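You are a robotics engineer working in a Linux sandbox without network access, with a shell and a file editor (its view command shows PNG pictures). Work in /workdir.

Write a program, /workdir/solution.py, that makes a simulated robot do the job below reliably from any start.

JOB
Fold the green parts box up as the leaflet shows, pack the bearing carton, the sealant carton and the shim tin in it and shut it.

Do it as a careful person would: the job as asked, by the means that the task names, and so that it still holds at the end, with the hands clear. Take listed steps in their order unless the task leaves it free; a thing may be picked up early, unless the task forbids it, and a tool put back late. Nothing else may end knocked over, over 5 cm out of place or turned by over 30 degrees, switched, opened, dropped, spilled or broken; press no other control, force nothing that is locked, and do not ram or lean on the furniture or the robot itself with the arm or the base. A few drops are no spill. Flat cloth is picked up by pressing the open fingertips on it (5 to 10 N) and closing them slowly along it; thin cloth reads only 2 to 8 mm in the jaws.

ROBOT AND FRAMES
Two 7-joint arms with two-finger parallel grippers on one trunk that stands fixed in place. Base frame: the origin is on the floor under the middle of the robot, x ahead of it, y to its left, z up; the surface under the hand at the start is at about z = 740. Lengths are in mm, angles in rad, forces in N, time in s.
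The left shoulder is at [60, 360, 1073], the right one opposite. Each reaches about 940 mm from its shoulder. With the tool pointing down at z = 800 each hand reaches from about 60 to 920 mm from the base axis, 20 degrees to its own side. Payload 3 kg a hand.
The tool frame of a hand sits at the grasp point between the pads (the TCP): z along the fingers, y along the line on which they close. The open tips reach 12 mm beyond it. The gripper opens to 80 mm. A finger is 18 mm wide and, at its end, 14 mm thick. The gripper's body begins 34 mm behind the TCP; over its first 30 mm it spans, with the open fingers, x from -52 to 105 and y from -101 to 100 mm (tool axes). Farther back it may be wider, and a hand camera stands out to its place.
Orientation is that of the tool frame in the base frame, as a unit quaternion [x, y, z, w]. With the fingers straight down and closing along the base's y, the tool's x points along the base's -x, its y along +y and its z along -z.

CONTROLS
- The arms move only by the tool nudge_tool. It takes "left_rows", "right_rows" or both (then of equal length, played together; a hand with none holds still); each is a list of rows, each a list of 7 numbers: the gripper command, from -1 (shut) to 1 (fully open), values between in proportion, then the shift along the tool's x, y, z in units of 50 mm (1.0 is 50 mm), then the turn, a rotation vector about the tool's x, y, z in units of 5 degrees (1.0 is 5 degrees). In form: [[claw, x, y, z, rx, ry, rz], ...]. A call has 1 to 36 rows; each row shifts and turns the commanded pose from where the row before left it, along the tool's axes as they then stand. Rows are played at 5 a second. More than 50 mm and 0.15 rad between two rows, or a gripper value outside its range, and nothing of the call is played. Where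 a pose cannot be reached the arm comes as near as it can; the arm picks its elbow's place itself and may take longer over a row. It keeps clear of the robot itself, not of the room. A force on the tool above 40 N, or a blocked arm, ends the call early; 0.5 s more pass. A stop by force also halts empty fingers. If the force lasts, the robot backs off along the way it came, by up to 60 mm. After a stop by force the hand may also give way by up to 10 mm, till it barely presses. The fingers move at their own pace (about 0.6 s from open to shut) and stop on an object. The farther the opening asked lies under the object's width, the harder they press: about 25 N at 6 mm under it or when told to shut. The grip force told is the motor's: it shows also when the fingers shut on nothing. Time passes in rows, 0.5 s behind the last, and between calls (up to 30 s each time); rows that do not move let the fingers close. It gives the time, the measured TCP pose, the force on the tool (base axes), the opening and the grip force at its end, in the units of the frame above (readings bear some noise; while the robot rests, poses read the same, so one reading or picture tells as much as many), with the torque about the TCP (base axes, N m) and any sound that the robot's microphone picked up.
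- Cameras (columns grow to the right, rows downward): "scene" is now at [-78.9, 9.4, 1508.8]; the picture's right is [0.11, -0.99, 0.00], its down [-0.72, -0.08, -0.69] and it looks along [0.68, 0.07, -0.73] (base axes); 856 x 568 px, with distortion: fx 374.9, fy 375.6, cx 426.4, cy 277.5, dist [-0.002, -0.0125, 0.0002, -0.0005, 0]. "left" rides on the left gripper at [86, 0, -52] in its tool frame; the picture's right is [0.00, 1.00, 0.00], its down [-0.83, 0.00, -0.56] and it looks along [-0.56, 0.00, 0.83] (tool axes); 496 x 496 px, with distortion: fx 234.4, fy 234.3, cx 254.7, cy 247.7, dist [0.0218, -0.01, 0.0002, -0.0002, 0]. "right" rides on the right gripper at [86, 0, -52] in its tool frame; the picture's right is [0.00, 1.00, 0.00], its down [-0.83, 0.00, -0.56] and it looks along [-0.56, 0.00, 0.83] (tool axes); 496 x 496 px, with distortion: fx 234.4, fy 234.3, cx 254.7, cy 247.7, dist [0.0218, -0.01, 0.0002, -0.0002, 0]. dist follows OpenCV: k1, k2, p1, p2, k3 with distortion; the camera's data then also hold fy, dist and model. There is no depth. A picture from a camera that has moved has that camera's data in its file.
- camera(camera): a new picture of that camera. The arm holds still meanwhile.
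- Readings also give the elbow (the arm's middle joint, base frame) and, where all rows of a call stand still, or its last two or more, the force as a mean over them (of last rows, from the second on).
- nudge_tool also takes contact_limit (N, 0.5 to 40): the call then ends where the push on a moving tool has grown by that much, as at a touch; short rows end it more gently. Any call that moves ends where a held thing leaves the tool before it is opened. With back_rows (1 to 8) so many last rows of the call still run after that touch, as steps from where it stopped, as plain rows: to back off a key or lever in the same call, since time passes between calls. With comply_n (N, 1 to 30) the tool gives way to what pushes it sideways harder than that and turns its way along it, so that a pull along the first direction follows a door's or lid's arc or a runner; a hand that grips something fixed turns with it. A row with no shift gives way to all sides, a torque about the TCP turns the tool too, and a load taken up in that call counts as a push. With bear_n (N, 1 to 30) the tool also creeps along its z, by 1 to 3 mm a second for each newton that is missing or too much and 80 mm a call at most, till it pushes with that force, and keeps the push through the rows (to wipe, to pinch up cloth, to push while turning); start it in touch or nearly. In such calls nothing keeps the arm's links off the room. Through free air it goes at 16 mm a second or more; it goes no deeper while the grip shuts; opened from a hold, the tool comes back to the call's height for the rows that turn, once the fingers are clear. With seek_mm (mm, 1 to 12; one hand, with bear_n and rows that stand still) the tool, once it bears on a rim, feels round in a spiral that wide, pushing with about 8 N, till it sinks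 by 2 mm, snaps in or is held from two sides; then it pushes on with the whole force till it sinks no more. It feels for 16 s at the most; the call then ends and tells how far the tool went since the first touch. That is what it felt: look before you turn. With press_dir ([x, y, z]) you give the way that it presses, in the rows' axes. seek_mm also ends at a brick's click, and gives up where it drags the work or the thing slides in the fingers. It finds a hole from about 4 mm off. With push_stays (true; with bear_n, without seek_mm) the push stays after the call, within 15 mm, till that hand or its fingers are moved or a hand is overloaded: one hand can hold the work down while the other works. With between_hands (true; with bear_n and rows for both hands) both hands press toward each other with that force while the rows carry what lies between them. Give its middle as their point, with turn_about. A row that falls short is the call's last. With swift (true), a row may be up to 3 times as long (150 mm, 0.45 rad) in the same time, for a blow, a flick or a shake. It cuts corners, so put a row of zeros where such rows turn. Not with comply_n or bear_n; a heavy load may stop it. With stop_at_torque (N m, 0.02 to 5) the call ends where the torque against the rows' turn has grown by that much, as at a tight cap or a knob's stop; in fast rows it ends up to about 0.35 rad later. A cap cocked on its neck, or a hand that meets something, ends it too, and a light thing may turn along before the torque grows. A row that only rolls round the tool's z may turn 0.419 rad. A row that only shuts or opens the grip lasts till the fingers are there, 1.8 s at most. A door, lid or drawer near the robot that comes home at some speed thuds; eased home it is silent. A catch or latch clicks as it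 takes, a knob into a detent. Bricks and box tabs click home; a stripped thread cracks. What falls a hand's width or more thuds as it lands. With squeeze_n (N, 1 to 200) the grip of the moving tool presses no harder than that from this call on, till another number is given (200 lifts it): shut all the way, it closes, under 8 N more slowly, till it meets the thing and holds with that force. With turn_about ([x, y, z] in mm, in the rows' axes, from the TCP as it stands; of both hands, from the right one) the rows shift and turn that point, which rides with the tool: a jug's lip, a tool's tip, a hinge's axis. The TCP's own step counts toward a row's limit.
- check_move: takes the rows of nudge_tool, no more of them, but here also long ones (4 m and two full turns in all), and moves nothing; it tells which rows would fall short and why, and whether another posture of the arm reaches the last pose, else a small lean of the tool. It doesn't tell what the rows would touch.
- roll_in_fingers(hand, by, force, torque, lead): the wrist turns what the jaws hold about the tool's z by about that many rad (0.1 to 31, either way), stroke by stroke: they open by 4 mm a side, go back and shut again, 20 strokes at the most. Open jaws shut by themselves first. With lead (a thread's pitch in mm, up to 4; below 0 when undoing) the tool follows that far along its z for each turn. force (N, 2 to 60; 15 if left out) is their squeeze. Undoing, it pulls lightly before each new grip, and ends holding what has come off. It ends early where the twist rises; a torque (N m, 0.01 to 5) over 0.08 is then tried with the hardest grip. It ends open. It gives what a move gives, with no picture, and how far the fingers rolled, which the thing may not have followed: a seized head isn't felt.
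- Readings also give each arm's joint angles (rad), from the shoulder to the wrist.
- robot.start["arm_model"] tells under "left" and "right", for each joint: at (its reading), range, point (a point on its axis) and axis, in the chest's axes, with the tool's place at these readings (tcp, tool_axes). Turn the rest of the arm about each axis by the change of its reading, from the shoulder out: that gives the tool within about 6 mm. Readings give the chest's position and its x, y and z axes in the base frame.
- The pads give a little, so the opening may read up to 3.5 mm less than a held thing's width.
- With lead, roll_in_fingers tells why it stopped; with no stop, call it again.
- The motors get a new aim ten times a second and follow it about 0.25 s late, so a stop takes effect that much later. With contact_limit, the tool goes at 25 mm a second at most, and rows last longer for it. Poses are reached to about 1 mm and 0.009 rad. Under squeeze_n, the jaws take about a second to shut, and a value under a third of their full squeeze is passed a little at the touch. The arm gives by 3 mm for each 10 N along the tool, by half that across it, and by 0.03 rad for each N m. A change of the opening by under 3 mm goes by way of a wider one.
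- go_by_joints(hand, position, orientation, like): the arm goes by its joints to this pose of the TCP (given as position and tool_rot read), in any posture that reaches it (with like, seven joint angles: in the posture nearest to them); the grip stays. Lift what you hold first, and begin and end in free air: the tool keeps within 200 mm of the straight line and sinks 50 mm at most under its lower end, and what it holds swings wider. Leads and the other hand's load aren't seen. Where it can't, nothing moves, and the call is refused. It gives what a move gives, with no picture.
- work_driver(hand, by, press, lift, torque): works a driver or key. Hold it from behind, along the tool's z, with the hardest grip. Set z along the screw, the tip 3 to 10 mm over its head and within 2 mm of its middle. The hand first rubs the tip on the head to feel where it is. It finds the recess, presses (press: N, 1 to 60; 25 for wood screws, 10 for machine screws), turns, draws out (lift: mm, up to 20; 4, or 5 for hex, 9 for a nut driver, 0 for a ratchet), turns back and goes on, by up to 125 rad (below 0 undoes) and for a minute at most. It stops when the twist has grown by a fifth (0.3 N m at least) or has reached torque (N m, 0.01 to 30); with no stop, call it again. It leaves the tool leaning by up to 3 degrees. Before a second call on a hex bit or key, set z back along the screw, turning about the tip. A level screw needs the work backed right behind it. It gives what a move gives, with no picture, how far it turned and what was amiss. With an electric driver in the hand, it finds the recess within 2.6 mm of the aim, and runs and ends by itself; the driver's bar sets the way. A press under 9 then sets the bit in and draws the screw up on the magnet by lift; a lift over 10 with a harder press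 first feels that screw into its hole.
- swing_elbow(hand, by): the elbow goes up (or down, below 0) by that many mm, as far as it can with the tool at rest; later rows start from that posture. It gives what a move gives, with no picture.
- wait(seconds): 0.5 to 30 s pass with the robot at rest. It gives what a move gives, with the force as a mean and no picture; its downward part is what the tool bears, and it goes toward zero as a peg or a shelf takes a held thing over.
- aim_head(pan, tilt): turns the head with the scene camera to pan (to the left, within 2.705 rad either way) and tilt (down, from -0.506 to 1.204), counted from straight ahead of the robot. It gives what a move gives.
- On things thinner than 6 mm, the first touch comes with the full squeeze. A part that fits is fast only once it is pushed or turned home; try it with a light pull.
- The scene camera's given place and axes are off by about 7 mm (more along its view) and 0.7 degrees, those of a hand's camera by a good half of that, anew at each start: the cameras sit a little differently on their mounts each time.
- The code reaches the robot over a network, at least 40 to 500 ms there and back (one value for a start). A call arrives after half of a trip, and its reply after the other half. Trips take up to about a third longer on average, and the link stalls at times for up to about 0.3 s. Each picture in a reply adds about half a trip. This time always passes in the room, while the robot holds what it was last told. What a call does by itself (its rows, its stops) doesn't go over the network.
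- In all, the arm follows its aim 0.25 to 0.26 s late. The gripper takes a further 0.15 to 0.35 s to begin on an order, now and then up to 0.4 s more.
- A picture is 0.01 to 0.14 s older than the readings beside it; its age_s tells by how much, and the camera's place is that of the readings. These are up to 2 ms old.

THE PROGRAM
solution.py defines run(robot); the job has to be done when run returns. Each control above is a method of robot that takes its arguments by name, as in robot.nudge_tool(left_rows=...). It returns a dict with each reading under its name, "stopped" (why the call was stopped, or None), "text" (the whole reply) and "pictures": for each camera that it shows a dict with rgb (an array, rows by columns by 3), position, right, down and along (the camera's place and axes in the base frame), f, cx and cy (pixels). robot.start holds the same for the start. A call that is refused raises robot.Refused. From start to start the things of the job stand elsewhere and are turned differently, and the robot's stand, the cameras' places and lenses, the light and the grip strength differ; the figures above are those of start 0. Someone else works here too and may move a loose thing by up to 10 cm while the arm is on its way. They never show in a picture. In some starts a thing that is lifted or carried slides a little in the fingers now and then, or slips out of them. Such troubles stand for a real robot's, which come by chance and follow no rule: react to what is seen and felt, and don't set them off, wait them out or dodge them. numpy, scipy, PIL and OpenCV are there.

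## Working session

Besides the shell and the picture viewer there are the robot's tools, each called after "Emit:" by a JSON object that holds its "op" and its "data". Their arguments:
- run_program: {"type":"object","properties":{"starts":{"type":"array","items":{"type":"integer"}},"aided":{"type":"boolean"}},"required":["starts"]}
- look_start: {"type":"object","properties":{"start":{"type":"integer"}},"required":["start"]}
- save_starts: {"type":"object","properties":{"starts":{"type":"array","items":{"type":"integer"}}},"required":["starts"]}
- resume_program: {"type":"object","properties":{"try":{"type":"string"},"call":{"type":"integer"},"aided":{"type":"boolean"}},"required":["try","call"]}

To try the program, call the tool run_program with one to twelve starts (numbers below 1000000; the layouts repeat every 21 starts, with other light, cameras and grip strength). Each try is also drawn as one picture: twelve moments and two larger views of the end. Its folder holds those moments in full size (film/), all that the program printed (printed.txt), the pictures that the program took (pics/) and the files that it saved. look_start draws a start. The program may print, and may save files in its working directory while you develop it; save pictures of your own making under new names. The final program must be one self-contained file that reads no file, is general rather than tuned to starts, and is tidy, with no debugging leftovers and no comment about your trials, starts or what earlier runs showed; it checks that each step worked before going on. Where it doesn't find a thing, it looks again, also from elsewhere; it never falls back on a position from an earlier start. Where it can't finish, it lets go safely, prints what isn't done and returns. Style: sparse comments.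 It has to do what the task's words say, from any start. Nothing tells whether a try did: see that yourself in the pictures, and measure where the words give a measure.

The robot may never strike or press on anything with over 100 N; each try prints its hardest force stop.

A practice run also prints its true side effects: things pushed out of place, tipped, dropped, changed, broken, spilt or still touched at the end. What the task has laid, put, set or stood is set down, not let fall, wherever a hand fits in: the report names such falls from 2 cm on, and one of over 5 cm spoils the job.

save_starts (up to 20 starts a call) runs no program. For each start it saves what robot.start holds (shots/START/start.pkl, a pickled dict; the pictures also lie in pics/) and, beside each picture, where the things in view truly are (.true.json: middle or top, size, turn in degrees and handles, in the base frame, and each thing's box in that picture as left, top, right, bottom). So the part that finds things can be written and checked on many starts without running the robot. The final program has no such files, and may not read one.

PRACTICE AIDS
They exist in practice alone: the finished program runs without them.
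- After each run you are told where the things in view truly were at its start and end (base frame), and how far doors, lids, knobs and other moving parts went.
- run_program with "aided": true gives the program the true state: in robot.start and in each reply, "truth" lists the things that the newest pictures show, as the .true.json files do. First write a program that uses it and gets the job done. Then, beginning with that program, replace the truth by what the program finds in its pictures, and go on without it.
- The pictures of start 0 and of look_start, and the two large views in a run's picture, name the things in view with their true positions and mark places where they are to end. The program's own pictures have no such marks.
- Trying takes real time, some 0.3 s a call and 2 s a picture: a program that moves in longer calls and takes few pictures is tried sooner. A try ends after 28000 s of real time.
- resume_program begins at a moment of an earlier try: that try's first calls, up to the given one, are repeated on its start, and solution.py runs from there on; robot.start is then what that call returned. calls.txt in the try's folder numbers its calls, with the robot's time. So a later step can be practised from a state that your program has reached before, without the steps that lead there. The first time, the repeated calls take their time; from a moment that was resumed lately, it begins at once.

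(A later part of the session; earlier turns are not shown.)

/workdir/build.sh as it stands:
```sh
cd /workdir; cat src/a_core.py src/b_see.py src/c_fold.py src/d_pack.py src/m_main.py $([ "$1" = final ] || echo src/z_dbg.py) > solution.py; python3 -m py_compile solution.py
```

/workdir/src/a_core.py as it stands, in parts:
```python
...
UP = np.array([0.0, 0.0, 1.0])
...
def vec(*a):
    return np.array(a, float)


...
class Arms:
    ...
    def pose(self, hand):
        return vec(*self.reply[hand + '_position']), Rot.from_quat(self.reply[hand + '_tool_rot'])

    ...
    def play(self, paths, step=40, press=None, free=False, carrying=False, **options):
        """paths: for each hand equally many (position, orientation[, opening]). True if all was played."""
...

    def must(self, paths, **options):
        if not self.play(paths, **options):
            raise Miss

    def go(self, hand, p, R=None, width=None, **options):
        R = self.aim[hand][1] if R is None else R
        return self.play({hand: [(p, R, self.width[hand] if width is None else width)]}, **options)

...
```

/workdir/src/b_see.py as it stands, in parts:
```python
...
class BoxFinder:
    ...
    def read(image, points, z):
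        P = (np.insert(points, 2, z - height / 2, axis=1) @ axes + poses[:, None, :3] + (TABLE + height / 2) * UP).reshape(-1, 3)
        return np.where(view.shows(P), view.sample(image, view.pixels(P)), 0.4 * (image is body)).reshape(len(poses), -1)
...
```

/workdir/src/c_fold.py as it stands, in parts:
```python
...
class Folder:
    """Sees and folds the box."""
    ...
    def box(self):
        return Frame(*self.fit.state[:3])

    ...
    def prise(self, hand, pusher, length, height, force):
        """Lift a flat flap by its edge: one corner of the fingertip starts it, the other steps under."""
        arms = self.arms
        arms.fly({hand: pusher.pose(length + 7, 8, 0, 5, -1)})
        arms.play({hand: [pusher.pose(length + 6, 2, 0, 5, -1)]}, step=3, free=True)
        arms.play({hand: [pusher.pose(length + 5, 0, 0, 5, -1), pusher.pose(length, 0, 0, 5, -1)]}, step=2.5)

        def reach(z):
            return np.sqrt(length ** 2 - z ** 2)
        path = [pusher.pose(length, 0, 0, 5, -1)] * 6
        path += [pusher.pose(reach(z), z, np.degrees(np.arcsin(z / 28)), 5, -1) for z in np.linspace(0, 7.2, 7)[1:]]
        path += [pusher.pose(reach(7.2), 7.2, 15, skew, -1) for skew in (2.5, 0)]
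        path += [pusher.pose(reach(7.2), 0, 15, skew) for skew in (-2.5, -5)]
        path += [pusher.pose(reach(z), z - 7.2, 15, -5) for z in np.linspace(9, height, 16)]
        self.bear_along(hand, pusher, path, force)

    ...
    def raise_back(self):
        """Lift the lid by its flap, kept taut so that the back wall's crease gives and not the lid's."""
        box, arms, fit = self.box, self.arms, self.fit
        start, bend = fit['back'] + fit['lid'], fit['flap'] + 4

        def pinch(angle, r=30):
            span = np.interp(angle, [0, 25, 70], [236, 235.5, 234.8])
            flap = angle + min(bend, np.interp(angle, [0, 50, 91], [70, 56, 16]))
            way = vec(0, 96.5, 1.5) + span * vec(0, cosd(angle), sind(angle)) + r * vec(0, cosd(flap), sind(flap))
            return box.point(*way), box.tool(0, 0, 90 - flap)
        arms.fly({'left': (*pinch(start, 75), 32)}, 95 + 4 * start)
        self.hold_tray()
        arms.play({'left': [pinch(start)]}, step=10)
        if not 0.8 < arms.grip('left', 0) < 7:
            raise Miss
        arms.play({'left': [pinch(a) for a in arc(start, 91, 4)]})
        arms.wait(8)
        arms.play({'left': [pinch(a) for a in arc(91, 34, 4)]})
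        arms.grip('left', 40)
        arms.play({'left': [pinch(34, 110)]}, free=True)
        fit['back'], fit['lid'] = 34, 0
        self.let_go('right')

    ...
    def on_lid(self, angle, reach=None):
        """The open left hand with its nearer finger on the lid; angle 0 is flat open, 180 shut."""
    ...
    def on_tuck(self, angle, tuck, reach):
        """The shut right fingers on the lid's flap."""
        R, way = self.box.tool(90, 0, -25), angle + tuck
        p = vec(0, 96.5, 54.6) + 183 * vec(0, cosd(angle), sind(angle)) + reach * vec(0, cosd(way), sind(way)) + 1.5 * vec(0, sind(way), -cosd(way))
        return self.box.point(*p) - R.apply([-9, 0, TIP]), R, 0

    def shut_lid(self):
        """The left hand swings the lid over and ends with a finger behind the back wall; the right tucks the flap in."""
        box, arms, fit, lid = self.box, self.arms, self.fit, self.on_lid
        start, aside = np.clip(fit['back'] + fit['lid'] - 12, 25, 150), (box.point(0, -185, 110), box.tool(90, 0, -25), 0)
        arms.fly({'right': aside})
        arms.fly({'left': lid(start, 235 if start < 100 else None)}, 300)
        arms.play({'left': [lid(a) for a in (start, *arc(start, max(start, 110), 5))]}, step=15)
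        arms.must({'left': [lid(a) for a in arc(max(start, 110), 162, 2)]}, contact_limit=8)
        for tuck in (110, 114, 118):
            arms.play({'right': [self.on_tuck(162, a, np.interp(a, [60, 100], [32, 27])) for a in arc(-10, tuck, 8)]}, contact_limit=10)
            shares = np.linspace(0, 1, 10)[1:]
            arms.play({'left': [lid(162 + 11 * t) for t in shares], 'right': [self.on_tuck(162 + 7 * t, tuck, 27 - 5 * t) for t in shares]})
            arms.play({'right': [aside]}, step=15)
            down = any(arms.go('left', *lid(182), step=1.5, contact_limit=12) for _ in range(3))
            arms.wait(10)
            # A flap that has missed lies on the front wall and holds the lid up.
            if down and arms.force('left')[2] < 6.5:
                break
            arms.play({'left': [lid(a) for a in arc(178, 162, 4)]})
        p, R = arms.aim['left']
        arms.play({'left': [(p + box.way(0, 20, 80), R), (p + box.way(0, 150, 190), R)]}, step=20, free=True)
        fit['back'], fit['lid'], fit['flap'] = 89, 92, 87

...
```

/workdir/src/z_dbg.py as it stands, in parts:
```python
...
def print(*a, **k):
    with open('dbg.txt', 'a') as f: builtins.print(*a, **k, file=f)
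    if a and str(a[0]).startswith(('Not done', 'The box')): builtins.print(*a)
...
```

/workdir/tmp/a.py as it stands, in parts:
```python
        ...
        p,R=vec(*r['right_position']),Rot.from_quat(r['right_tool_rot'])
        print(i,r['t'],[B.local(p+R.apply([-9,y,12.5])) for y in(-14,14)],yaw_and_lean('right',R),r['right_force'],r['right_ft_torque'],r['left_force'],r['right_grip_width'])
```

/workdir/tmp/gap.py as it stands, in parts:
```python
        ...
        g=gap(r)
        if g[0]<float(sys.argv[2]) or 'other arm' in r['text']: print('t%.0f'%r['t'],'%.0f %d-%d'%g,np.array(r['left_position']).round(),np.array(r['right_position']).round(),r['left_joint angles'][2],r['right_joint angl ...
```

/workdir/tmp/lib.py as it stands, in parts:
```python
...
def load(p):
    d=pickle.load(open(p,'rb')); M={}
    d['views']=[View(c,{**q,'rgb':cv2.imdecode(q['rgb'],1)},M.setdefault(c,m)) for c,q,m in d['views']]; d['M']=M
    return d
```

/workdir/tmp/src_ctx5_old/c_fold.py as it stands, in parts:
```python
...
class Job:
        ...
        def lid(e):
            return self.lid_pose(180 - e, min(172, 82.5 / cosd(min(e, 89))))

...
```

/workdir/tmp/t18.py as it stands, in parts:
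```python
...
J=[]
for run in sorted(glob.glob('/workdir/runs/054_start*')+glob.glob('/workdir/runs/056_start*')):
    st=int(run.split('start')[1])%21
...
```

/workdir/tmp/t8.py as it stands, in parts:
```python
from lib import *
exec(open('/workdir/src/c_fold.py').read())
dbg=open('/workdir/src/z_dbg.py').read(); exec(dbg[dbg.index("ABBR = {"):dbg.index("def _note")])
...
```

```bash
cd /workdir; for d in runs/066_start* runs/062_start*; do echo "$(basename $d) $(grep -E '^t[0-9]+ L|L[0-9]+ q' $d/dbg.txt | tail -6 | sed -E 's/.*err \[[^]]*\]//; s/.*err //' | tr '\n' '|')"; done | cut -c1-220; cat tmp/ll.py
```

```text
066_start16323  WT=89/85| WT=89/85 RLW=89/88| WT=89/85 LF=66/65| WT=89/85 BW=33/33 L=-0/0 LF=45/45| WT=89/85| WT=89/85 BW=84/88 L=96/93 LBE=85/90|
066_start70001  RLW=91/90| WT=89/84| WT=89/84 LF=65/64| WT=89/84 BW=33/33 L=-0/-1 LF=44/45| WT=89/84| WT=89/84 BW=88/88 L=92/93 LBE=85/90|
066_start70002  RLW=91/91| WT=89/84 IW=91/95| WT=89/84 IW=91/95 LF=63/63| WT=89/84 IW=91/95 BW=32/32 L=0/0 LF=44/44| WT=89/84 IW=91/95| WT=89/84 IW=91/95 BW=90/88 L=90/92|
066_start70003  | RLW=89/88| LF=63/63| BW=32/33 L=0/-1 LF=44/44| | BW=88/88 L=94/93 LBE=85/90|
066_start70004  WT=89/85| WT=89/85 RLW=91/90| WT=89/84 LF=66/65| WT=89/84 BW=33/33 L=0/1 LF=45/44| WT=89/84| WT=89/84 BW=84/88 L=96/92 LBE=84/89|
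066_start70005  | RLW=90/89| LF=66/65| WT=89/85 BW=33/32 L=0/2 LF=45/45| WT=89/85| WT=89/85 BW=86/88 L=94/93 LBE=85/90|
066_start70006  | WT=89/85 RLW=90/90| WT=89/85 LF=63/64| WT=89/84 BW=34/31 L=0/4 LF=45/44| WT=89/84| WT=89/84 BW=90/88 L=91/93|
066_start70007  | RLW=89/89| LF=67/65| BW=34/34 L=-0/-1 LF=44/45| | WT=89/85 BW=88/89 L=93/91 LBE=85/90|
066_start70008  RLW=89/89| WT=89/84| WT=89/84 LF=63/63| WT=89/84 BW=32/30 L=0/2 LF=44/43| WT=89/84| WT=89/84 BW=88/88 L=92/93 LBE=85/90|
066_start70009  | RLW=90/90| LF=63/63| BW=34/30 L=0/4 LF=45/43| L=0/4| BW=90/88 L=88/91 LBE=85/89|
066_start70010  RLW=92/91| | LF=64/64| BW=33/34 L=-0/-1 LF=43/44| | BW=88/88 L=92/93 LBE=85/90|
066_start70011  RLW=89/88| WT=89/84 IW=91/95| WT=89/84 IW=91/95 LF=68/66| WT=89/84 IW=91/95 BW=34/34 L=-0/0 LF=44/44| WT=89/84 IW=91/95| WT=89/84 IW=91/95 BW=83/88 L=96/92 LBE=84/89|
062_start16323  | LLW=88/88| WT=89/84| WT=89/84 RLW=89/88| WT=89/84 LF=65/64| WT=89/83 IW=91/96 BW=28/27 L=6/7 LF=44/43|
062_start189013  WT=89/84 IW=91/95| WT=89/84 IW=91/95 RLW=91/90| WT=89/84 IW=91/95 LF=67/65| WT=89/84 IW=91/95 BW=33/32 L=0/1 LF=45/44| WT=89/84 IW=91/95| WT=89/84 IW=91/95 BW=86/88 L=94/92 LBE=85/90|
062_start2108  WT=89/85| WT=89/85 RLW=86/86| WT=89/85 LF=64/64| WT=89/85 BW=33/34 L=0/-1 LF=44/44| WT=89/85| WT=89/85 BW=89/88 L=91/92 LBE=85/90|
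062_start252003  | RLW=88/88| WT=89/85 LF=66/65| WT=89/85 BW=33/33 L=0/-0 LF=45/45| WT=89/85| WT=89/85 BW=87/88 L=94/93 LBE=85/90|
062_start399011  WT=89/85| WT=89/85 RLW=90/90| WT=89/85 LF=64/64| WT=89/85 BW=33/32 L=0/1 LF=44/44| WT=89/85| WT=89/85 BW=88/88 L=93/93 LBE=85/89|
062_start525007  WT=89/85| WT=89/85 RLW=90/89| WT=89/85 LF=65/64| WT=89/84 BW=33/31 L=0/2 LF=44/44| WT=89/84| WT=89/84 BW=88/88 L=93/94 LBE=85/90|
062_start651009  RLW=91/91| | LF=64/64| BW=34/30 L=0/4 LF=45/43| L=0/4| BW=87/88 L=93/92 LBE=85/90|
062_start6997  | RLW=89/88| LF=67/66| BW=33/31 L=0/2 LF=45/44| | BW=87/88 L=93/93 LBE=85/90|
062_start840005  RLW=89/88| | LF=66/65| BW=32/29 L=0/4 LF=45/44| | WT=89/85 BW=83/88 L=97/92 LBE=85/90|
062_start955  WT=89/84| WT=89/84 RLW=89/88| WT=89/84 LF=65/64| WT=89/84 BW=32/32 L=-0/-1 LF=43/44| WT=89/84| WT=89/84 IW=91/95 BW=89/88 L=91/93|
062_start987014  RLW=91/90| | LF=65/65| BW=33/32 L=0/1 LF=45/44| | WT=89/85 BW=89/88 L=91/92|
062_start99983  | WT=89/85 RLW=89/88| WT=89/85 LF=65/64| WT=89/85 BW=33/34 L=-0/-1 LF=45/45| WT=89/85| WT=89/85 BW=88/88 L=92/92|
import json,sys,numpy as np
np.set_printoptions(precision=1,suppress=True,linewidth=220)
L=[json.loads(l) for l in open(sys.argv[1]+'/log.txt')]
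a,b=float(sys.argv[2]),float(sys.argv[3])
for r in L:
    if a<=r['t']<=b:
        print('t%.0f'%r['t'],*[' '.join([h[0].upper(),str(np.array(r[h+'_position'])),str(np.array(r[h+'_force'])),'w%.0f'%r[h+'_grip_width']]) for h in('left','right')],'STOP' if r['stopped'] else '')
```

```bash
cd /workdir; cat runs/066_start70004/dbg.txt | cut -c1-190; cat runs/066_start70006/dbg.txt | cut -c1-150 | grep -B1 -A1 MISS
```

```text
t14 L1 q0.98 [730.1 233.5   7.3] err [-0.9  0.5  0.3] 
  mounts [3.74, 0.81, -3.12, -0.04, -0.13, 0.17] [-1.87, -1.27, 7.79, 0.32, -0.58, -0.22]
t42 take seal right [ 569.5 -159.5  760.5] lean [-0. -0.] 31.4
  brought True [ 708.  -228.   774.5]
t66 take bear right [734.7 -71.4 760.5] lean [-0. -0.] 51.5
  brought True [ 624.  -240.   774.5]
t92 take shim right [642.7 -53.5 760.5] lean [-0. -0.] 52.2
  brought True [ 792.  -240.   774.5]
t116 L2 q0.99 [730.3 233.4   7.3] err [-0.7  0.4  0.3] 
t133 L3 q0.99 [640.3 129.2  -2.1] err [-0.7  0.2 -0.1] 
t193 L4 q0.96 [643.2 127.1   1.5] err [0.2 0.1 0.5] LS=86/86
t252 L5 q0.93 [639.3 128.2   3.2] err [-0.7  0.2  0.2] RS=86/86
t307 L6 q0.95 [638.5 127.9   3.5] err [-0.5 -0.1  0.5] LBE=82/83 RBE=82
t369 L7 q0.93 [638.4 128.4   3.3] err [-0.6  0.4  0.3] LFE=82/83 RFE=81/81
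  ! t387 stopped in row 3 (right hand): the force on the tool passed its limit at 40 N (the readings are from after the stop); the commanded pose is now the me
  MISS [('raise_front', 819), ('prise', 710), ('_bear', 1502), ('bear_along', 725)]
t403 L8 q0.94 [637.6 150.6   3.1] err [-0.4 -0.4  0.1] FW=0/0
t450 L9 q0.92 [637.9 150.5   3.1] err [-0.1 -0.5  0.1] FW=37/37
  lean 16 z764.7 w9.5 0  lean 28 z763.8 w10.1 0  ! t500 heard: click, click
  lean 30 z762.6 w9.7 2  lean 19 z762.6 w16.5 2  lean 27 z761.8 w16.5 2  lean 33 z761.6 w16.5 2  lean 34 z761.5 w16.5 2t542 L10 q0.95 [634.5 148.    3.4] err [-0.5  0.   0.4] IW=91/91
t568 L11 q0.94 [638.5 -34.5  -2.9] err [-0.5 -0.5  0.1] 
  MISS [('lift_flap', 730), ('prise', 710), ('_bear', 1502), ('bear_along', 725)]
t608 L12 q0.94 [638.4 -33.9  -2.9] err [-0.6  0.1  0.1] LLW=0/0
t672 L13 q0.94 [645.1 -35.6  -1.3] err [ 0.1  0.4 -0.3] LLW=7/6
t733 L14 q0.91 [669.9 -39.3   4. ] err [-0.1 -0.3 -0. ] LLW=87/87
t754 L15 q0.92 [637.8 -34.5  -3. ] err [-0.2 -0.5  0. ] WT=89/85
t813 L16 q0.89 [643.1 -35.3  -1.2] err [ 0.1 -0.3 -0.2] WT=89/85 RLW=91/90
t865 L17 q0.91 [642.2 -35.3  -1.1] err [ 0.2 -0.3 -0.1] WT=89/84 LF=66/65
t912 L18 q0.90 [643.2 -33.9  -0.9] err [0.2 1.1 0.1] WT=89/84 BW=33/33 L=0/1 LF=45/44
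t942 take bear right [ 625.2 -241.8  760.5] lean [-0. -0.] 51.6
  brought True [614.7  -2.4 777.5]
t972 take seal right [ 708.4 -228.4  760.5] lean [-0. -0.] 31.1
  brought True [683.2 -33.5 777.5]
t1000 take shim right [ 792.9 -239.6  760.5] lean [-0. -0.] 52.2
  brought True [613.6 -68.4 777.5]
t1024 L19 q0.92 [643.4 -33.9  -0.9] err [0.4 1.1 0.1] WT=89/84
t1081 L20 q0.94 [643.7 -38.2  -1.1] err [ 0.7 -1.2 -0.1] WT=89/84 BW=84/88 L=96/92 LBE=84/89
The box is folded, packed and shut.
t111 L3 q0.96 [640.6 131.5  -2.1] err [ 0.6  1.5 -0.1] 
  MISS [('lift_flap', 730), ('prise', 710), ('_bear', 1502), ('bear_along', 725)]
t148 L4 q0.97 [640.6 131.4  -2. ] err [0.6 1.4 0. ] LS=-0
  MISS [('lift_flap', 730), ('prise', 710), ('_bear', 1502), ('bear_along', 725)]
t184 L5 q0.98 [640.2 131.2  -2. ] err [ 0.2  1.2 -0. ] LS=-0
```

```bash
cd /workdir; python3 tmp/ll.py runs/066_start70004 369 425; echo; python3 tmp/ll.py runs/066_start70004 575 715 | cut -c1-130; echo; python3 tmp/ll.py runs/066_start70006 118 222 | awk 'NR<=60' | cut -c1-130 | grep -v ' 9[0-9][0-9]\.'
```

```text
t369 L [623.3 364.2 961.6] [0.1 0.  0.7] w80 R [643.4  18.3 959.4] [0.  0.1 0.4] w80 
t374 L [623.4 363.7 961.6] [-0.1 -0.3  0.1] w80 R [651.6 -99.2 851.8] [0.1 0.6 0.2] w0 
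t378 L [632.8 182.2 762.5] [ 0.4 -0.1 -1. ] w0 R [651.6 -98.8 851.7] [-0.4  0.6  0.8] w0 
t379 L [634.7 178.5 765. ] [0.  0.2 0.5] w0 R [651.5 -98.7 851.8] [-0.2 -0.7 -0.5] w0 
t380 L [636.7 176.6 755.7] [ 0.2 -0.1  0.1] w0 R [651.5 -98.8 851.8] [-0.1  0.6  0.5] w0 
t383 L [637.2 176.7 755. ] [-3.9  2.5 21.8] w0 R [651.1 -98.9 852.2] [-0.3  0.5 -0.9] w0 
t384 L [637.2 176.7 755. ] [-4.1  0.7 20.9] w0 R [652.8 -97.5 761.5] [ 0.9 -0.8  0.1] w0 
t386 L [637.2 176.7 755. ] [-4.   3.6 21.7] w0 R [651.1 -95.2 753.7] [-0.2  0.5 -0.4] w0 
t387 L [637.1 176.7 755.2] [-2.2  0.6  2.9] w0 R [651.7 -94.9 752.4] [ 0.1  0.1 -0.1] w12 STOP
t394 L [637.1 176.7 755.3] [ 0.9  0.6 -0.3] w0 R [647.1 -16.5 822. ] [ 0.1 -0.4  0.1] w0 
t395 L [633.6 177.8 870.6] [ 0.1  0.5 -1.2] w0 R [647.3 -16.6 821.7] [-0.4  0.1  0. ] w0 
t396 L [633.7 177.4 870.7] [-0.3 -0.8 -0.2] w0 R [647.  -17.6 868.9] [ 0.8 -0.2 -0.9] w0 
t397 L [635.1 198.9 871.7] [-0.1 -1.3  0.5] w0 R [647.3 -69.9 870.5] [ 0.2 -0.3 -0.6] w0 
t401 L [627.7 362.7 959.7] [0.1 1.1 0.1] w80 R [647.3 -69.8 870.4] [-0.3  0.4 -0.6] w0 
t403 L [628.1 362.3 959.7] [ 0.  -0.4 -0.8] w80 R [642.3  16.9 960.2] [ 0.5  0.9 -0.2] w80 
t408 L [628.1 362.3 959.7] [-0.5 -0.2  0.1] w80 R [652.2 -78.5 850.9] [ 0.1 -0.1 -0.2] w0 
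t412 L [636.  202.1 759.7] [0.5 0.3 0.1] w0 R [652.3 -78.5 850.8] [ 0.3  0.5 -0.1] w0 
t413 L [634.9 201.3 765. ] [ 0.2  0.3 -0.5] w0 R [652.2 -78.5 850.8] [ 0.2  0.1 -0.2] w0 
t414 L [634.8 198.5 757.8] [ 0.2 -0.2 -0.8] w0 R [652.1 -78.5 850.9] [0.2 0.6 0.7] w0 
t416 L [635.3 198.4 755.1] [-5.9  2.5 21.7] w0 R [651.7 -78.6 851.2] [ 0.2 -0.7  1.1] w0 
t418 L [635.3 198.4 755.1] [-5.4  1.9 23.5] w0 R [650.1 -74.2 759.4] [-0.2  0.   0. ] w0 
t419 L [635.3 198.4 755.1] [-4.8  2.5 21.8] w0 R [651.3 -73.3 753.8] [-0.2  0.1 -0.5] w0 
t420 L [635.4 198.4 755.1] [-3.8  2.  21.3] w0 R [649.7 -66.4 753.3] [-0.4 -1.3  0.4] w0 

t576 L [755.7 329.9 869.1] [ 0.4 -0.5 -0.4] w0 R [485.9 123.  850.1] [0.1 0.1 0.8] w0 
t579 L [699.1 245.4 769.5] [ 0.   0.4 -0.6] w0 R [486.3 123.1 849.7] [-0.7  0.1  0.3] w0 
t580 L [698.3 248.6 760.6] [-0.9 -0.8  2.8] w0 R [486.2 123.2 849.8] [-0.4  0.1  0.4] w0 
t583 L [698.2 248.4 758.1] [ 0.  -0.9 28.1] w0 R [485.7 123.1 850.1] [-0.2  0.2  0.5] w0 
t585 L [698.2 248.4 758.1] [-0.4  0.2 28.8] w0 R [503.5 201.7 759.3] [0.2 0.1 1.3] w0 
t587 L [698.2 248.4 758.1] [-0.9  0.2 28.7] w0 R [501.4 208.5 760. ] [-0.4  0.   0.1] w0 
t588 L [698.2 248.4 758.1] [ 0.1 -0.7 27.6] w0 R [503.2 207.8 756.3] [-0.1  0.1 -0.8] w0 
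t589 L [698.2 248.4 758.1] [-0.1 -0.8 28. ] w0 R [508.9 207.3 753.9] [-0.7 -0.6  0. ] w0 
t596 L [698.2 248.4 758.1] [ 0.4 -0.6 28.9] w0 R [597.4 206.7 781.8] [ 0.  -0.4 -1.1] w0 
t598 L [693.9 250.4 861.1] [ 0.6 -0.1  0.4] w0 R [598.2 206.9 781.3] [0.2 0.4 0.3] w0 
t599 L [694.1 250.1 860.8] [-0.9  0.2  0.3] w0 R [599.2 206.  870.6] [ 0.3  0.8 -0.1] w0 
t601 L [693.6 316.8 855.3] [-0.4  0.1 -1. ] w0 R [602.2  51.3 871.3] [0.  0.1 1.1] w0 
t604 L [693.6 317.2 855.7] [-0.4  0.3  0.4] w0 R [ 630.9 -144.9  959.8] [-0.5  0.1  1.2] w80 
t608 L [650.8 200.2 956.5] [ 0.  -0.3  0.1] w80 R [ 630.8 -144.8  959.8] [ 0.  -0.7 -1.1] w80 
t614 L [756.9 329.8 867.3] [ 0.1  0.3 -0.9] w0 R [ 630.9 -144.7  959.8] [-0.1 -0.8  0.6] w80 
t618 L [756.7 329.7 867.4] [ 1.   0.2 -0.6] w0 R [484.8 124.2 844.6] [-0.3  0.5  1.1] w0 
t619 L [756.8 329.7 867.4] [ 0.3 -0.3  0.2] w0 R [486.6 123.4 851.9] [-0.4 -0.2  0.2] w0 
t622 L [695.7 246.4 770.6] [-0.5 -0.4  0.8] w0 R [486.4 123.3 852. ] [-0.6 -0.1  0.4] w0 
t623 L [697.2 248.1 760.5] [-1.3  0.   2.8] w0 R [486.5 123.4 852. ] [ 1.3  0.  -0.6] w0 
t625 L [697.4 248.  758. ] [-1.2  0.  27.9] w0 R [486.1 123.2 852.3] [-0.4 -0.3 -0.5] w0 
t628 L [697.4 248.  757.9] [ 0.2 -0.8 27.9] w0 R [501.2 206.1 766.4] [0.8 0.4 0. ] w0 
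t629 L [697.4 248.  757.9] [-0.1 -0.4 28.9] w0 R [502.3 204.8 759.2] [ 0.1 -0.9 -1.2] w0 
t630 L [697.4 248.  757.9] [-0.1 -0.7 29.2] w0 R [502.7 204.8 753.2] [0.3 0.5 0.4] w0 
t631 L [697.4 248.  758. ] [ 0.9 -1.2 26.9] w0 R [509.6 205.8 752.4] [ 0.8 -1.6  4.5] w0 
t638 L [697.5 248.  758. ] [ 0.6  1.  28. ] w0 R [514.5 199.8 771.5] [-8.1 -1.5 -2.5] w0 
t639 L [697.5 248.  758. ] [ 1.  -0.9 27.8] w0 R [511.9 200.7 775.3] [-0.2 -0.1  0.6] w0 
t640 L [697.5 248.  757.9] [-0.6 -0.2 28.3] w0 R [508.2 201.  756.4] [0.4 0.6 0. ] w0 
t641 L [697.5 248.  757.9] [-0.3 -0.4 27.4] w0 R [510.1 201.1 757.1] [-0.3  0.4  0.7] w0 
t646 L [697.6 248.  758. ] [ 1.  -1.3 27.2] w0 R [523.7 200.3 782.4] [-0.7  0.9  0.3] w0 
t650 L [697.5 248.  758. ] [ 1.1 -1.  28. ] w0 R [584.4 188.1 769.6] [-0.3 -0.9 -0.1] w0 
t658 L [697.5 248.  758. ] [-0.5 -0.3 27. ] w0 R [584.5 188.  769.8] [-0.6 -0.3  0.8] w0 
t660 L [697.5 248.  758. ] [ 1.4 -2.8 27.7] w0 R [527.4 201.4 777.3] [-0.4 -0.1  0.7] w0 
t662 L [697.5 248.  758. ] [ 0.  -2.  27.6] w0 R [526.8 200.6 829.2] [-0.3 -0.7 -0.8] w0 
t663 L [692.8 249.8 838.2] [ 0.4 -0.5 -0.8] w0 R [527.1 201.1 829.7] [-0.7  1.   0. ] w0 
t665 L [694.2 316.8 838.9] [-0.9  0.6  0.3] w0 R [527.4  48.1 830.2] [0.3 0.6 0.6] w0 
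t669 L [694.2 316.7 839. ] [-0.9 -0.1 -0.8] w0 R [ 630.8 -144.   958.3] [0.6 0.2 0.1] w80 
t672 L [649.5 202.4 960.1] [ 0.1  1.6 -0.2] w80 R [ 630.8 -144.2  958.3] [-0.1  0.5  0.4] w80 
t678 L [751.4 332.4 868.4] [ 0.1  0.6 -0.2] w0 R [ 630.8 -144.   958.3] [-0.9  0.1  0.7] w80 
t681 L [751.6 332.3 868.8] [ 0.4 -0.2  0.3] w0 R [489.6 116.6 849.9] [-1.4 -0.5 -0.2] w0 
t684 L [697.7 247.4 773.2] [0.7 0.  0.3] w0 R [489.5 116.5 850. ] [-0.8 -0.1 -0.1] w0 
t685 L [696.6 247.6 760.4] [-0.1  0.5  3.3] w0 R [489.6 116.4 849.9] [-0.7 -1.5  0.3] w0 
t688 L [696.5 247.6 758. ] [ 0.6 -3.2 28.5] w0 R [489.1 116.3 850.2] [-0.1  0.4  0.8] w0 
t690 L [696.5 247.5 758. ] [ 1.3 -2.3 27.6] w0 R [500.5 200.5 758.4] [-0.5  0.  -0.2] w0 
t691 L [696.5 247.6 758. ] [ 0.4 -1.9 28.5] w0 R [503.  200.3 754.8] [0.6 0.2 0.3] w0 
t692 L [696.5 247.6 758. ] [ 0.5 -2.4 27.9] w0 R [508.9 200.8 752.7] [-0.8 -0.7  0.1] w0 
t699 L [696.5 247.6 758. ] [ 1.6 -1.6 28.3] w0 R [521.5 194.5 775.3] [-4.9 -0.2 -1.7] w0 
t700 L [696.5 247.6 758. ] [ 2.1 -1.8 28.7] w0 R [509.2 194.5 777.4] [-0.8 -0.1 -0.6] w0 
t701 L [696.5 247.6 758. ] [ 1.  -2.3 28.9] w0 R [508.  195.  756.5] [-0.3 -0.7  0. ] w0 
t702 L [696.5 247.6 758. ] [ 0.8 -1.4 29. ] w0 R [511.4 196.7 757.7] [-0.8 -0.7  0. ] w0 
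t708 L [696.5 247.6 758. ] [ 1.1 -1.8 27.3] w0 R [528.5 196.4 780.6] [-4.4 -0.9 -1.1] w0 
t711 L [696.5 247.6 758. ] [ 1.5 -3.  28.6] w0 R [589.2 184.7 775. ] [-0.7  2.   5.9] w0 

t119 L [675.4 170.7 773.9] [0.5 0.1 1. ] w0 R [479.1  77.8 848.5] [0.  0.5 0.3] w0 
t120 L [671.4 173.  769.4] [0.3 0.6 0.2] w0 R [479.1  77.9 848.5] [ 0.5 -0.7 -0.7] w0 
t122 L [671.6 173.7 759. ] [-1.5  2.5  5.6] w0 R [479.   78.  848.6] [1.  0.4 0.5] w0 
t124 L [671.4 173.7 757. ] [-0.4  0.3 27.9] w0 R [478.6  77.8 848.8] [ 0.7 -0.8 -0.5] w0 
t126 L [671.4 173.7 757. ] [-1.4 -0.4 29.1] w0 R [474.7 115.6 756.4] [-0.3 -0.2 -0.8] w0 
t127 L [671.4 173.7 757. ] [ 0.2 -0.2 27.1] w0 R [479.1 112.1 761.4] [ 0.9 -0.1 -0.1] w0 
t128 L [671.4 173.7 757.1] [ 0.4 -0.7 26.5] w0 R [481.3 111.6 755.6] [-0.1 -0.8 -0.8] w0 
t129 L [671.4 173.7 757.1] [-0.5 -0.9 27. ] w0 R [486.4 112.8 754.5] [-3.3  0.4  0.5] w0 
t136 L [671.4 173.7 757. ] [-0.4  0.7 28.6] w0 R [580.4 111.9 787.6] [ 0.9 -0.7 -0.1] w0 
t138 L [669.2 176.2 854.1] [ 0.1 -0.1  0. ] w0 R [580.8 112.2 787.1] [ 0.4  0.6 -0.4] w0 
t139 L [669.5 175.9 854.3] [0.8 0.  0.1] w0 R [581.8 110.9 868.7] [ 0.2  0.  -0.7] w0 
t140 L [665.4 236.4 855.7] [0.1 0.1 0.9] w0 R [580.  -32.8 869.7] [-1.2  0.3  0.7] w0 
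t157 L [670.1 170.6 768.7] [-0.2  0.  -1. ] w0 R [476.6  77.2 847.9] [ 1.  -0.2  0.5] w0 
t158 L [670.6 171.5 760.1] [-0.6  0.5  2. ] w0 R [476.4  77.3 847.9] [ 0.1  0.4 -0.4] w0 
t161 L [670.8 171.2 757. ] [-1.2 -3.1 26. ] w0 R [476.   77.2 848.2] [0.1 0.  0.4] w0 
t163 L [670.8 171.2 757. ] [-1.3 -3.5 27.2] w0 R [476.5 112.4 760.9] [ 0.2  0.1 -0.3] w0 
t164 L [670.8 171.2 757. ] [-2.3 -1.5 28.8] w0 R [478.6 112.8 755.3] [-0.5 -0.4  0.1] w0 
t166 L [670.8 171.2 757. ] [-1.7 -1.4 28.6] w0 R [485.5 113.5 754.1] [-0.3 -0.5 -0.7] w0 
t172 L [670.8 171.2 757. ] [-0.2 -2.2 29.4] w0 R [579.2 110.8 787.1] [-0.8 -0.2  0.9] w0 
t174 L [665.9 171.7 854.3] [ 0.3  0.  -1.2] w0 R [579.4 111.1 786.2] [ 0.   0.  -0.3] w0 
t175 L [665.6 171.5 854.1] [0.2 0.  0.2] w0 R [578.9 114.5 868.2] [ 0.7  0.4 -0.8] w0 
t177 L [666.  237.  854.1] [-0.1 -0.2 -0.5] w0 R [578.  -37.4 868.9] [-0.2  0.4 -0.4] w0 
t194 L [673.4 169.3 771.4] [-0.7 -1.1  0.3] w0 R [479.8  76.8 851.7] [0.6 0.2 0.2] w0 
t195 L [671.6 172.4 760.5] [-0.2 -0.8 -0.5] w0 R [480.1  76.8 851.6] [-0.6  0.6 -0.3] w0 
t198 L [671.5 172.4 757.2] [ 0.1 -1.1 28.2] w0 R [479.6  76.6 851.9] [0.7 0.3 0.1] w0 
t200 L [671.5 172.4 757.2] [ 0.5 -1.2 28.2] w0 R [476.7 113.5 763.2] [-0.5 -0.2  0.7] w0 
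t201 L [671.5 172.4 757.2] [ 0.3 -0.9 28.2] w0 R [478.6 111.1 755.6] [-0.4  0.4  0. ] w0 
t203 L [671.5 172.4 757.2] [-0.3 -1.5 28.6] w0 R [484.8 112.2 752.8] [-0.7  0.5  0.1] w0 
t210 L [671.6 172.4 757.2] [ 0.5 -1.4 26.1] w0 R [495.8 105.1 780.9] [-4.8 -1.4 -1.2] w0 
t211 L [671.6 172.4 757.2] [ 0.5 -1.1 27.5] w0 R [485.1 105.6 783.8] [ 0.7 -0.9 -0.4] w0 
t212 L [671.6 172.4 757.2] [-0.3 -1.3 27.6] w0 R [484.1 108.6 757. ] [-0.4 -0.3 -1.4] w0 
t213 L [671.6 172.4 757.2] [ 1.4 -1.6 27.5] w0 R [487.8 108.  756.4] [ 0.4 -0.3 -0.4] w0 
t219 L [671.6 172.4 757.2] [ 1.5 -1.2 27.3] w0 R [504.6 107.4 785.6] [-5.3  0.  -0.5] w0 
```

```bash
cd /workdir; cat > tmp/t33.py <<'EOF'
import json,glob,numpy as np
rows=[]
for d in sorted(glob.glob('runs/05[46]_start*')+glob.glob('runs/06[26]_start*')):
    try: L=[json.loads(l) for l in open(d+'/log.txt')]
    except Exception: continue
    for i in range(2,len(L)-5):
        a,b=L[i],L[i+1]
        for h,o in (('left','right'),('right','left')):
            p,q,pp=[np.array(x[h+'_position']) for x in (a,b,L[i-1])]
            if p[2]<755.5 and pp[2]<757.5 and 5.5<b['t']-a['t']<9 and q[2]-p[2]>12 and a[o+'_force'][2]>15 and np.linalg.norm((p-pp)[:2])>4 and np.linalg.norm((p-pp)[:2])<10:
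                way=(p-pp)[:2]/np.linalg.norm((p-pp)[:2]); trav=np.linalg.norm((q-p)[:2]); front=q[2]-p[2]>45
                miss=trav>(45 if not front else 70)
                f2=np.linalg.norm(L[i+5][h+'_force'][:2])
                rows.append((p[2],miss,a[h+'_force'][2],front,f2,q[2]-p[2],d[5:],a['t']))
A=np.array([r[:6] for r in rows],float); print(len(A))
for lo,hi in ((750,752.45),(752.45,752.65),(752.65,753),(753,753.4),(753.4,753.8),(753.8,756)):
    m=(A[:,0]>=lo)&(A[:,0]<hi); print(lo,hi,m.sum(),'miss',A[m,1].sum(),'weak heave',((A[:,4]<2)&m&(A[:,1]==0)&(A[:,3]==0)).sum(),'fz %.1f max %.1f'%(A[m,2].mean(),A[m,2].max()))
for r in rows:
    if r[1] or (r[4]<2 and not r[3]): print(r[6],int(r[7]),'z',r[0],'miss' if r[1] else 'weak','fz',r[2],'rise %.1f'%r[5])
EOF
python3 tmp/t33.py
```

```text
266
750 752.45 92 miss 0.0 weak heave 2 fz 0.8 max 4.5
752.45 752.65 36 miss 0.0 weak heave 2 fz 0.2 max 3.1
752.65 753 52 miss 0.0 weak heave 0 fz -0.1 max 1.3
753 753.4 51 miss 0.0 weak heave 1 fz 0.2 max 2.1
753.4 753.8 20 miss 0.0 weak heave 0 fz 0.2 max 1.8
753.8 756 14 miss 3.0 weak heave 0 fz 0.1 max 1.1
054_start1 621 z 752.6 weak fz 0.4 rise 21.2
056_start33 682 z 752.3 weak fz 1.5 rise 21.0
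056_start37 574 z 752.5 weak fz 0.8 rise 20.4
062_start2108 576 z 753.0 weak fz 2.1 rise 20.3
066_start70004 589 z 753.9 miss fz 0.0 rise 27.9
066_start70004 630 z 752.4 weak fz 4.5 rise 19.1
066_start70006 129 z 754.5 miss fz 0.5 rise 33.1
066_start70006 165 z 754.1 miss fz -0.7 rise 33.0
```

```bash
cd /workdir; for s in 70009 70004 70008; do T=$(tail -1 runs/066_start$s/log.txt | python3 -c "import json,sys; print(json.loads(sys.stdin.read())['t'])"); python3 tmp/ll.py runs/066_start$s $(python3 -c "print($T-42)") $T | cut -c1-125; echo; done
```

```text
t900 L [646.1  94.9 939.1] [0.6 0.5 0.1] w80 R [ 654.2 -212.9  848.7] [-0.4  0.7 -0.3] w0 
t901 L [646.   70.7 932.7] [0.6 0.4 0. ] w80 R [ 654.1 -212.9  848.7] [ 0.4 -1.1  0.8] w0 
t908 L [647.4  39.3 818. ] [0.8 1.6 1.2] w80 R [ 654.2 -213.   848.6] [0.2 1.  0.1] w0 
t914 L [647.5  39.4 817.6] [0.1 3.1 0. ] w80 R [ 653.  -122.3  832.5] [-0.6 -3.2 -0.2] w0 
t916 L [647.3  38.4 804. ] [0.8 2.5 4.2] w80 R [ 651.1 -125.5  814.6] [ 0.1 -2.7 -0.1] w0 
t918 L [647.2  38.3 803.8] [1.4 2.1 4.2] w80 R [ 653.7 -213.8  849.6] [-0.6  0.7 -0.2] w0 
t921 L [646.9  37.2 792.4] [0.2 0.  2.6] w80 R [ 653.8 -214.   849.4] [-0.2  0.2  0.4] w0 
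t932 L [646.8  37.2 791.9] [-0.4 -1.5  1.5] w80 R [ 653.8 -214.   849.3] [ 0.   0.4 -0.7] w0 
t935 L [645.7 184.1 981.9] [ 0.6 -1.8  1. ] w79 R [ 653.9 -214.2  849.2] [ 0.3 -0.9  0.3] w0 
t937 L [ 504.9  170.6 1031.9] [ 0.8 -0.5  0.3] w79 R [ 653.9 -214.   849.3] [ 0.  -0.7 -0.2] w0 
t941 L [ 504.7  170.8 1031.8] [ 0.1 -0.5 -0.5] w79 R [ 512.5 -142.9 1029.4] [ 0.5 -0.8 -1.2] w80 

t1040 L [643.7  90.2 936.8] [ 0.5 -0.2  1. ] w80 R [ 641.1 -219.7  851.1] [-0.4  0.4  0.6] w0 
t1041 L [643.2  66.  931.6] [1.  1.3 0.3] w80 R [ 641.2 -220.   851.1] [-0.5  0.3 -0.2] w0 
t1048 L [644.1  32.9 815.5] [1.2 1.2 0.5] w80 R [ 641.2 -219.8  851.1] [ 0.  -0.1 -0.1] w0 
t1054 L [643.6  33.4 815.5] [-0.3  2.9  0.9] w80 R [ 640.2 -126.9  831.6] [ 0.3 -3.3  0. ] w0 
t1056 L [643.7  33.7 804.7] [0.4 2.5 5.6] w80 R [ 640.8 -129.3  814.7] [-0.2 -3.6 -0.9] w0 
t1058 L [643.7  33.8 803.5] [0.4 0.6 5.2] w80 R [ 639.5 -218.3  851.7] [ 0.6 -0.2  0. ] w0 
t1060 L [644.   31.7 791.5] [-0.9  1.5  4.2] w80 R [ 639.5 -217.8  851.7] [ 1.   0.  -0.2] w0 
t1071 L [644.   31.6 791. ] [-0.1  0.2  2.5] w80 R [ 639.5 -217.8  851.6] [-0.6  0.3 -0.3] w0 
t1074 L [647.7 182.8 981.2] [ 0.9  0.  -0.4] w80 R [ 639.4 -217.5  851.3] [-0.5 -0.1 -1. ] w0 
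t1077 L [ 503.2  169.  1028.7] [-1.   0.7 -0.1] w80 R [ 639.4 -217.7  851.3] [-0.2  0.1 -0.6] w0 
t1081 L [ 503.   169.4 1028.8] [ 0.4 -0.7  0. ] w80 R [ 501.1 -140.5 1030.9] [ 0.2 -0.1  0. ] w80 

t916 L [648.5  92.3 934.6] [ 0.   0.3 -0.3] w80 R [ 629.  -217.7  848.9] [-0.5 -0.7  0.3] w0 
t918 L [647.5  67.1 928.9] [ 0.2  1.4 -0.3] w80 R [ 629.  -217.7  848.9] [-0.7  0.4  0.3] w0 
t924 L [645.3  35.7 813. ] [1.1 1.7 0.1] w80 R [ 629.1 -217.8  848.8] [-0.9  0.1  1. ] w0 
t931 L [645.8  36.2 814.3] [-1.8  4.1  3.2] w80 R [ 635.4 -125.7  832.5] [-0.1 -3.9 -1. ] w0 
t933 L [646.   35.1 802.9] [-0.7  2.2  7.4] w80 R [ 635.7 -129.8  814.8] [-0.1 -3.3 -1.9] w0 
t935 L [646.1  34.7 800.6] [0.9 1.7 4. ] w80 R [ 631.  -217.7  851. ] [ 0.5 -0.6  0. ] w0 
t938 L [646.1  33.5 789.6] [1.7 1.2 3.4] w80 R [ 631.1 -217.9  850.8] [-0.3  0.3 -0.1] w0 
t948 L [645.7  33.4 788.9] [-0.1  1.4  2.3] w80 R [ 631.2 -217.9  850.8] [-0.1  0.1  0.8] w0 
t952 L [653.4 182.7 976.9] [-0.1 -0.2  0. ] w80 R [ 631.3 -218.   850.7] [-0.1 -0.1 -0.7] w0 
t954 L [ 513.3  174.1 1030. ] [ 0.9  0.4 -0.4] w80 R [ 631.2 -218.1  850.7] [ 0.  -0.6  0.3] w0 
t958 L [ 513.4  174.2 1030. ] [-0.8 -0.6 -0.1] w80 R [ 493.8 -135.2 1030. ] [-0.4  0.7  0. ] w79 
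```

```bash
cd /workdir; cat > tmp/t34.py <<'EOF'
from lib import *
import json
exec(open('/workdir/src/c_fold.py').read())
rows=[]
for d in sorted(glob.glob('runs/056_start*')+glob.glob('runs/06[26]_start*')):
    L=[json.loads(l) for l in open(d+'/log.txt')]
    S=sorted(glob.glob(d+'/state*.json')); st=json.load(open(S[-2]))
    F=Folder(None,None); F.fit.state[:]=st['state']
    idx=[i for i in range(len(L)-14,len(L)-5) if 805<L[i]['left_position'][2]<825 and L[i-1]['left_position'][2]>900]
    if not idx: continue
    i=idx[0]; P=lambda k,h='left':vec(*L[k][h+'_position']); loc=lambda v:F.box.R.inv().apply(v)
    T=pickle.load(open(S[-1].replace('state','look').replace('json','pkl'),'rb'))['truth']
    e0,e1,e2=loc(P(i)-F.on_lid(162)[0]),loc(P(i+1)-F.on_lid(162)[0]),loc(P(i+5)-F.on_lid(182)[0]); er=loc(P(i+1,'right')-F.on_tuck(162,110,27)[0])
    rows.append([*e0[1:],e1[2],e2[2],*er[1:],L[i+5].get('left_mean force',L[i+5]['left_force'])[2],T['lid']['now']+T['back wall']['now'] if 'back wall' in T else np.nan])
A=np.array(rows); A=A[np.argsort(A[:,3])]
print('v162 z162 z162b z182 | right v z | F  angle'); print(A); print(np.nanmean(A,0),np.nanstd(A,0))
EOF
cd /workdir; python3 tmp/t34.py
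```

```text
v162 z162 z162b z182 | right v z | F  angle
[[  0.6  -0.3   0.7  -0.9  -1.6   1.1   3.9 182. ]
 [  0.6  -0.9  -0.2  -0.1  -1.5  -0.9   3.3 181.6]
 [  1.8  -0.4   0.9   0.9  -0.7   0.9   2.7 181. ]
 [  0.1  -0.3   0.4   1.   -1.6  -0.1   3.  180.9]
 [ -0.6  -0.3   0.8   1.   -2.7   0.2   3.  180.9]
 [  0.5  -0.4   0.7   1.2  -0.6  -0.2   3.4 180.5]
 [  0.4   0.1   1.4   1.4  -1.7   0.3   2.9 180.3]
 [ -0.5   0.7   1.2   1.4  -1.   -0.7   3.2 180.4]
 [  1.6   1.1   1.3   1.4  -1.   -0.2   2.5 180.4]
 [  0.6   1.5   2.3   1.4  -0.8  -0.9   2.6 180.5]
 [ -0.3   0.8   1.2   1.5  -1.2  -0.    3.6 180.4]
 [  0.2   0.1   0.6   1.5  -1.2   0.7   2.9 180.4]
 [ -0.1   0.6   0.9   1.6  -2.3   0.1   3.1 180.2]
 [ -0.4  -0.1   0.5   1.6  -1.7   0.1   4.2 180.3]
 [  0.2   0.3   1.2   1.6  -1.4  -0.7   3.  180.3]
 [ -0.7   0.8   1.2   1.7  -0.8  -0.6   3.2 180. ]
 [  0.4   0.4   1.6   1.8  -2.2  -0.8   2.6 180.3]
 [ -0.7   1.5   2.2   1.9  -1.    0.3   2.3 180. ]
 [ -0.2   0.8   1.2   1.9  -0.6   0.4   2.5 180.1]
 [  0.4  -0.4   0.4   1.9  -1.9  -1.    3.2 180.1]
 [  0.5   0.8   1.9   1.9   0.2   0.3   3.1 179.9]
 [ -1.    0.7   1.3   2.   -1.3  -0.5   3.1 179.8]
 [  0.4   1.9   2.3   2.   -1.4  -0.2   2.6 180.1]
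 [  0.9   2.5   2.6   2.1  -0.9  -0.2   1.8 180.1]
 [ -0.1   1.    1.5   2.2  -1.1   0.1   2.8 179.8]
 [  0.2   0.9   1.2   2.2  -0.1  -0.3   3.2 179.8]
 [ -0.9   1.    1.6   2.3  -1.7  -0.5   3.2 179.7]
 [  1.2   1.7   2.2   2.5  -0.6   0.1   2.7 179.5]
 [ -0.5   1.1   1.5   2.6  -2.1  -1.4   3.  179.4]
 [ -0.9   2.1   2.1   3.   -1.5  -0.    3.  179.2]
 [  0.2   1.9   2.3   3.2  -0.4   0.1   2.6 179.1]
 [ -0.4   0.2   0.6   3.2  -0.4  -1.1   2.8 179.1]
 [  0.5   2.8   2.6   3.4  -0.4   0.1   2.8 178.7]
 [  1.2   4.6   4.2   3.9  -1.2   0.9   2.7 178.3]
 [347.8   9.4 118.8  13.6 -92.8  16.4   6.7 181. ]]
[ 10.1   1.    4.7   2.1  -3.8   0.3   3.1 180.1] [57.9  1.8 19.6  2.2 15.3  2.8  0.8  0.7]
```

```bash
cd /workdir; python3 - <<'EOF'
def rep(a,b):
    global s
    assert s.count(a)==1,(a,s.count(a)); s=s.replace(a,b)
p='src/a_core.py'; s=open(p).read()
rep('''    def must(self, paths''','''    def rides_high(self, hand, tolerance):
        """Whether the resting hand stands above its aim. If so, its next move makes up for that."""
        p, R = self.aim[hand]
        high = self.pose(hand)[0][2] - p[2]
        if high > tolerance:
            self.aim[hand] = (p + 0.8 * high * UP, R)
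        return high > tolerance

    def must(self, paths''')
open(p,'w').write(s)
p='src/c_fold.py'; s=open(p).read()
rep('''        arms.play({hand: [pusher.pose(length + 5, 0, 0, 5, -1), pusher.pose(length, 0, 0, 5, -1)]}, step=2.5)
''','''        for _ in range(3):
            arms.must({hand: [pusher.pose(length + 5, 0, 0, 5, -1), pusher.pose(length, 0, 0, 5, -1)]}, step=2.5)
            if not arms.rides_high(hand, 1):
                break
''')
rep('''        for tuck in (110, 114, 118):
''','''        if arms.rides_high('left', 1.5):
            arms.go('left', *lid(162))
        for tuck in (110, 114, 118):
''')
open(p,'w').write(s)
EOF
python3 tmp/mock.py 3 16; sh build.sh final; cp -r src bak/src_067; cp solution.py bak/solution_final_067.py; grep -n -E 'open\(|import|print\(|truth|DBG|pickle|json' solution.py; grep -n '#' solution.py; wc solution.py; awk 'length>160' solution.py | wc -l
```

```text
3 The box is folded, packed and shut.
    289 866 3s ['ra0', 'ri35', 'ra0', 'ra0', 'ri0'] []
16 The box is folded, packed and shut.
    302 896 2s ['ri20', 'ra0', 'ra0', 'ri0', 'ra5', 'ra0'] []
1:import re
2:from contextlib import suppress
3:from functools import cache
4:from itertools import product
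6:import cv2
7:import numpy as np
8:from scipy.ndimage import map_coordinates
9:from scipy.optimize import least_squares
10:from scipy.spatial import ConvexHull
11:from scipy.spatial.transform import Rotation as Rot
1411:        print('The box is folded, packed and shut.')
1416:        print(f"Not done: {', '.join(to_do)} ({str(trouble) or 'a move fell short'}).")
336:        # Hues are measured against the bench's wood, so that light and colour cast drop out.
693:        # The arm gives outward under load; drawing it in cancels that.
808:            # Bending the ear draws the side wall outward, so that is nudged upright again.
852:            # The wall is hooked over already: the outer finger raises it first.
855:        # Spiralling in keeps the narrow top steep, so that the tabs pass over the floor.
1034:            # A flap that has missed lies on the front wall and holds the lid up.
1200:                # Glare may hide the colours, so it is looked at from farther back as well.
1214:            # A thing that leans on the tray stops the palm early, but may lie between the pads all the same.
1354:        # The thing is carried high only to pass the front wall.
1370:            # A thing that has slipped into the tray is taken up again and set down, where the fingers fit.
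 1416  9220 72251 solution.py
0
```

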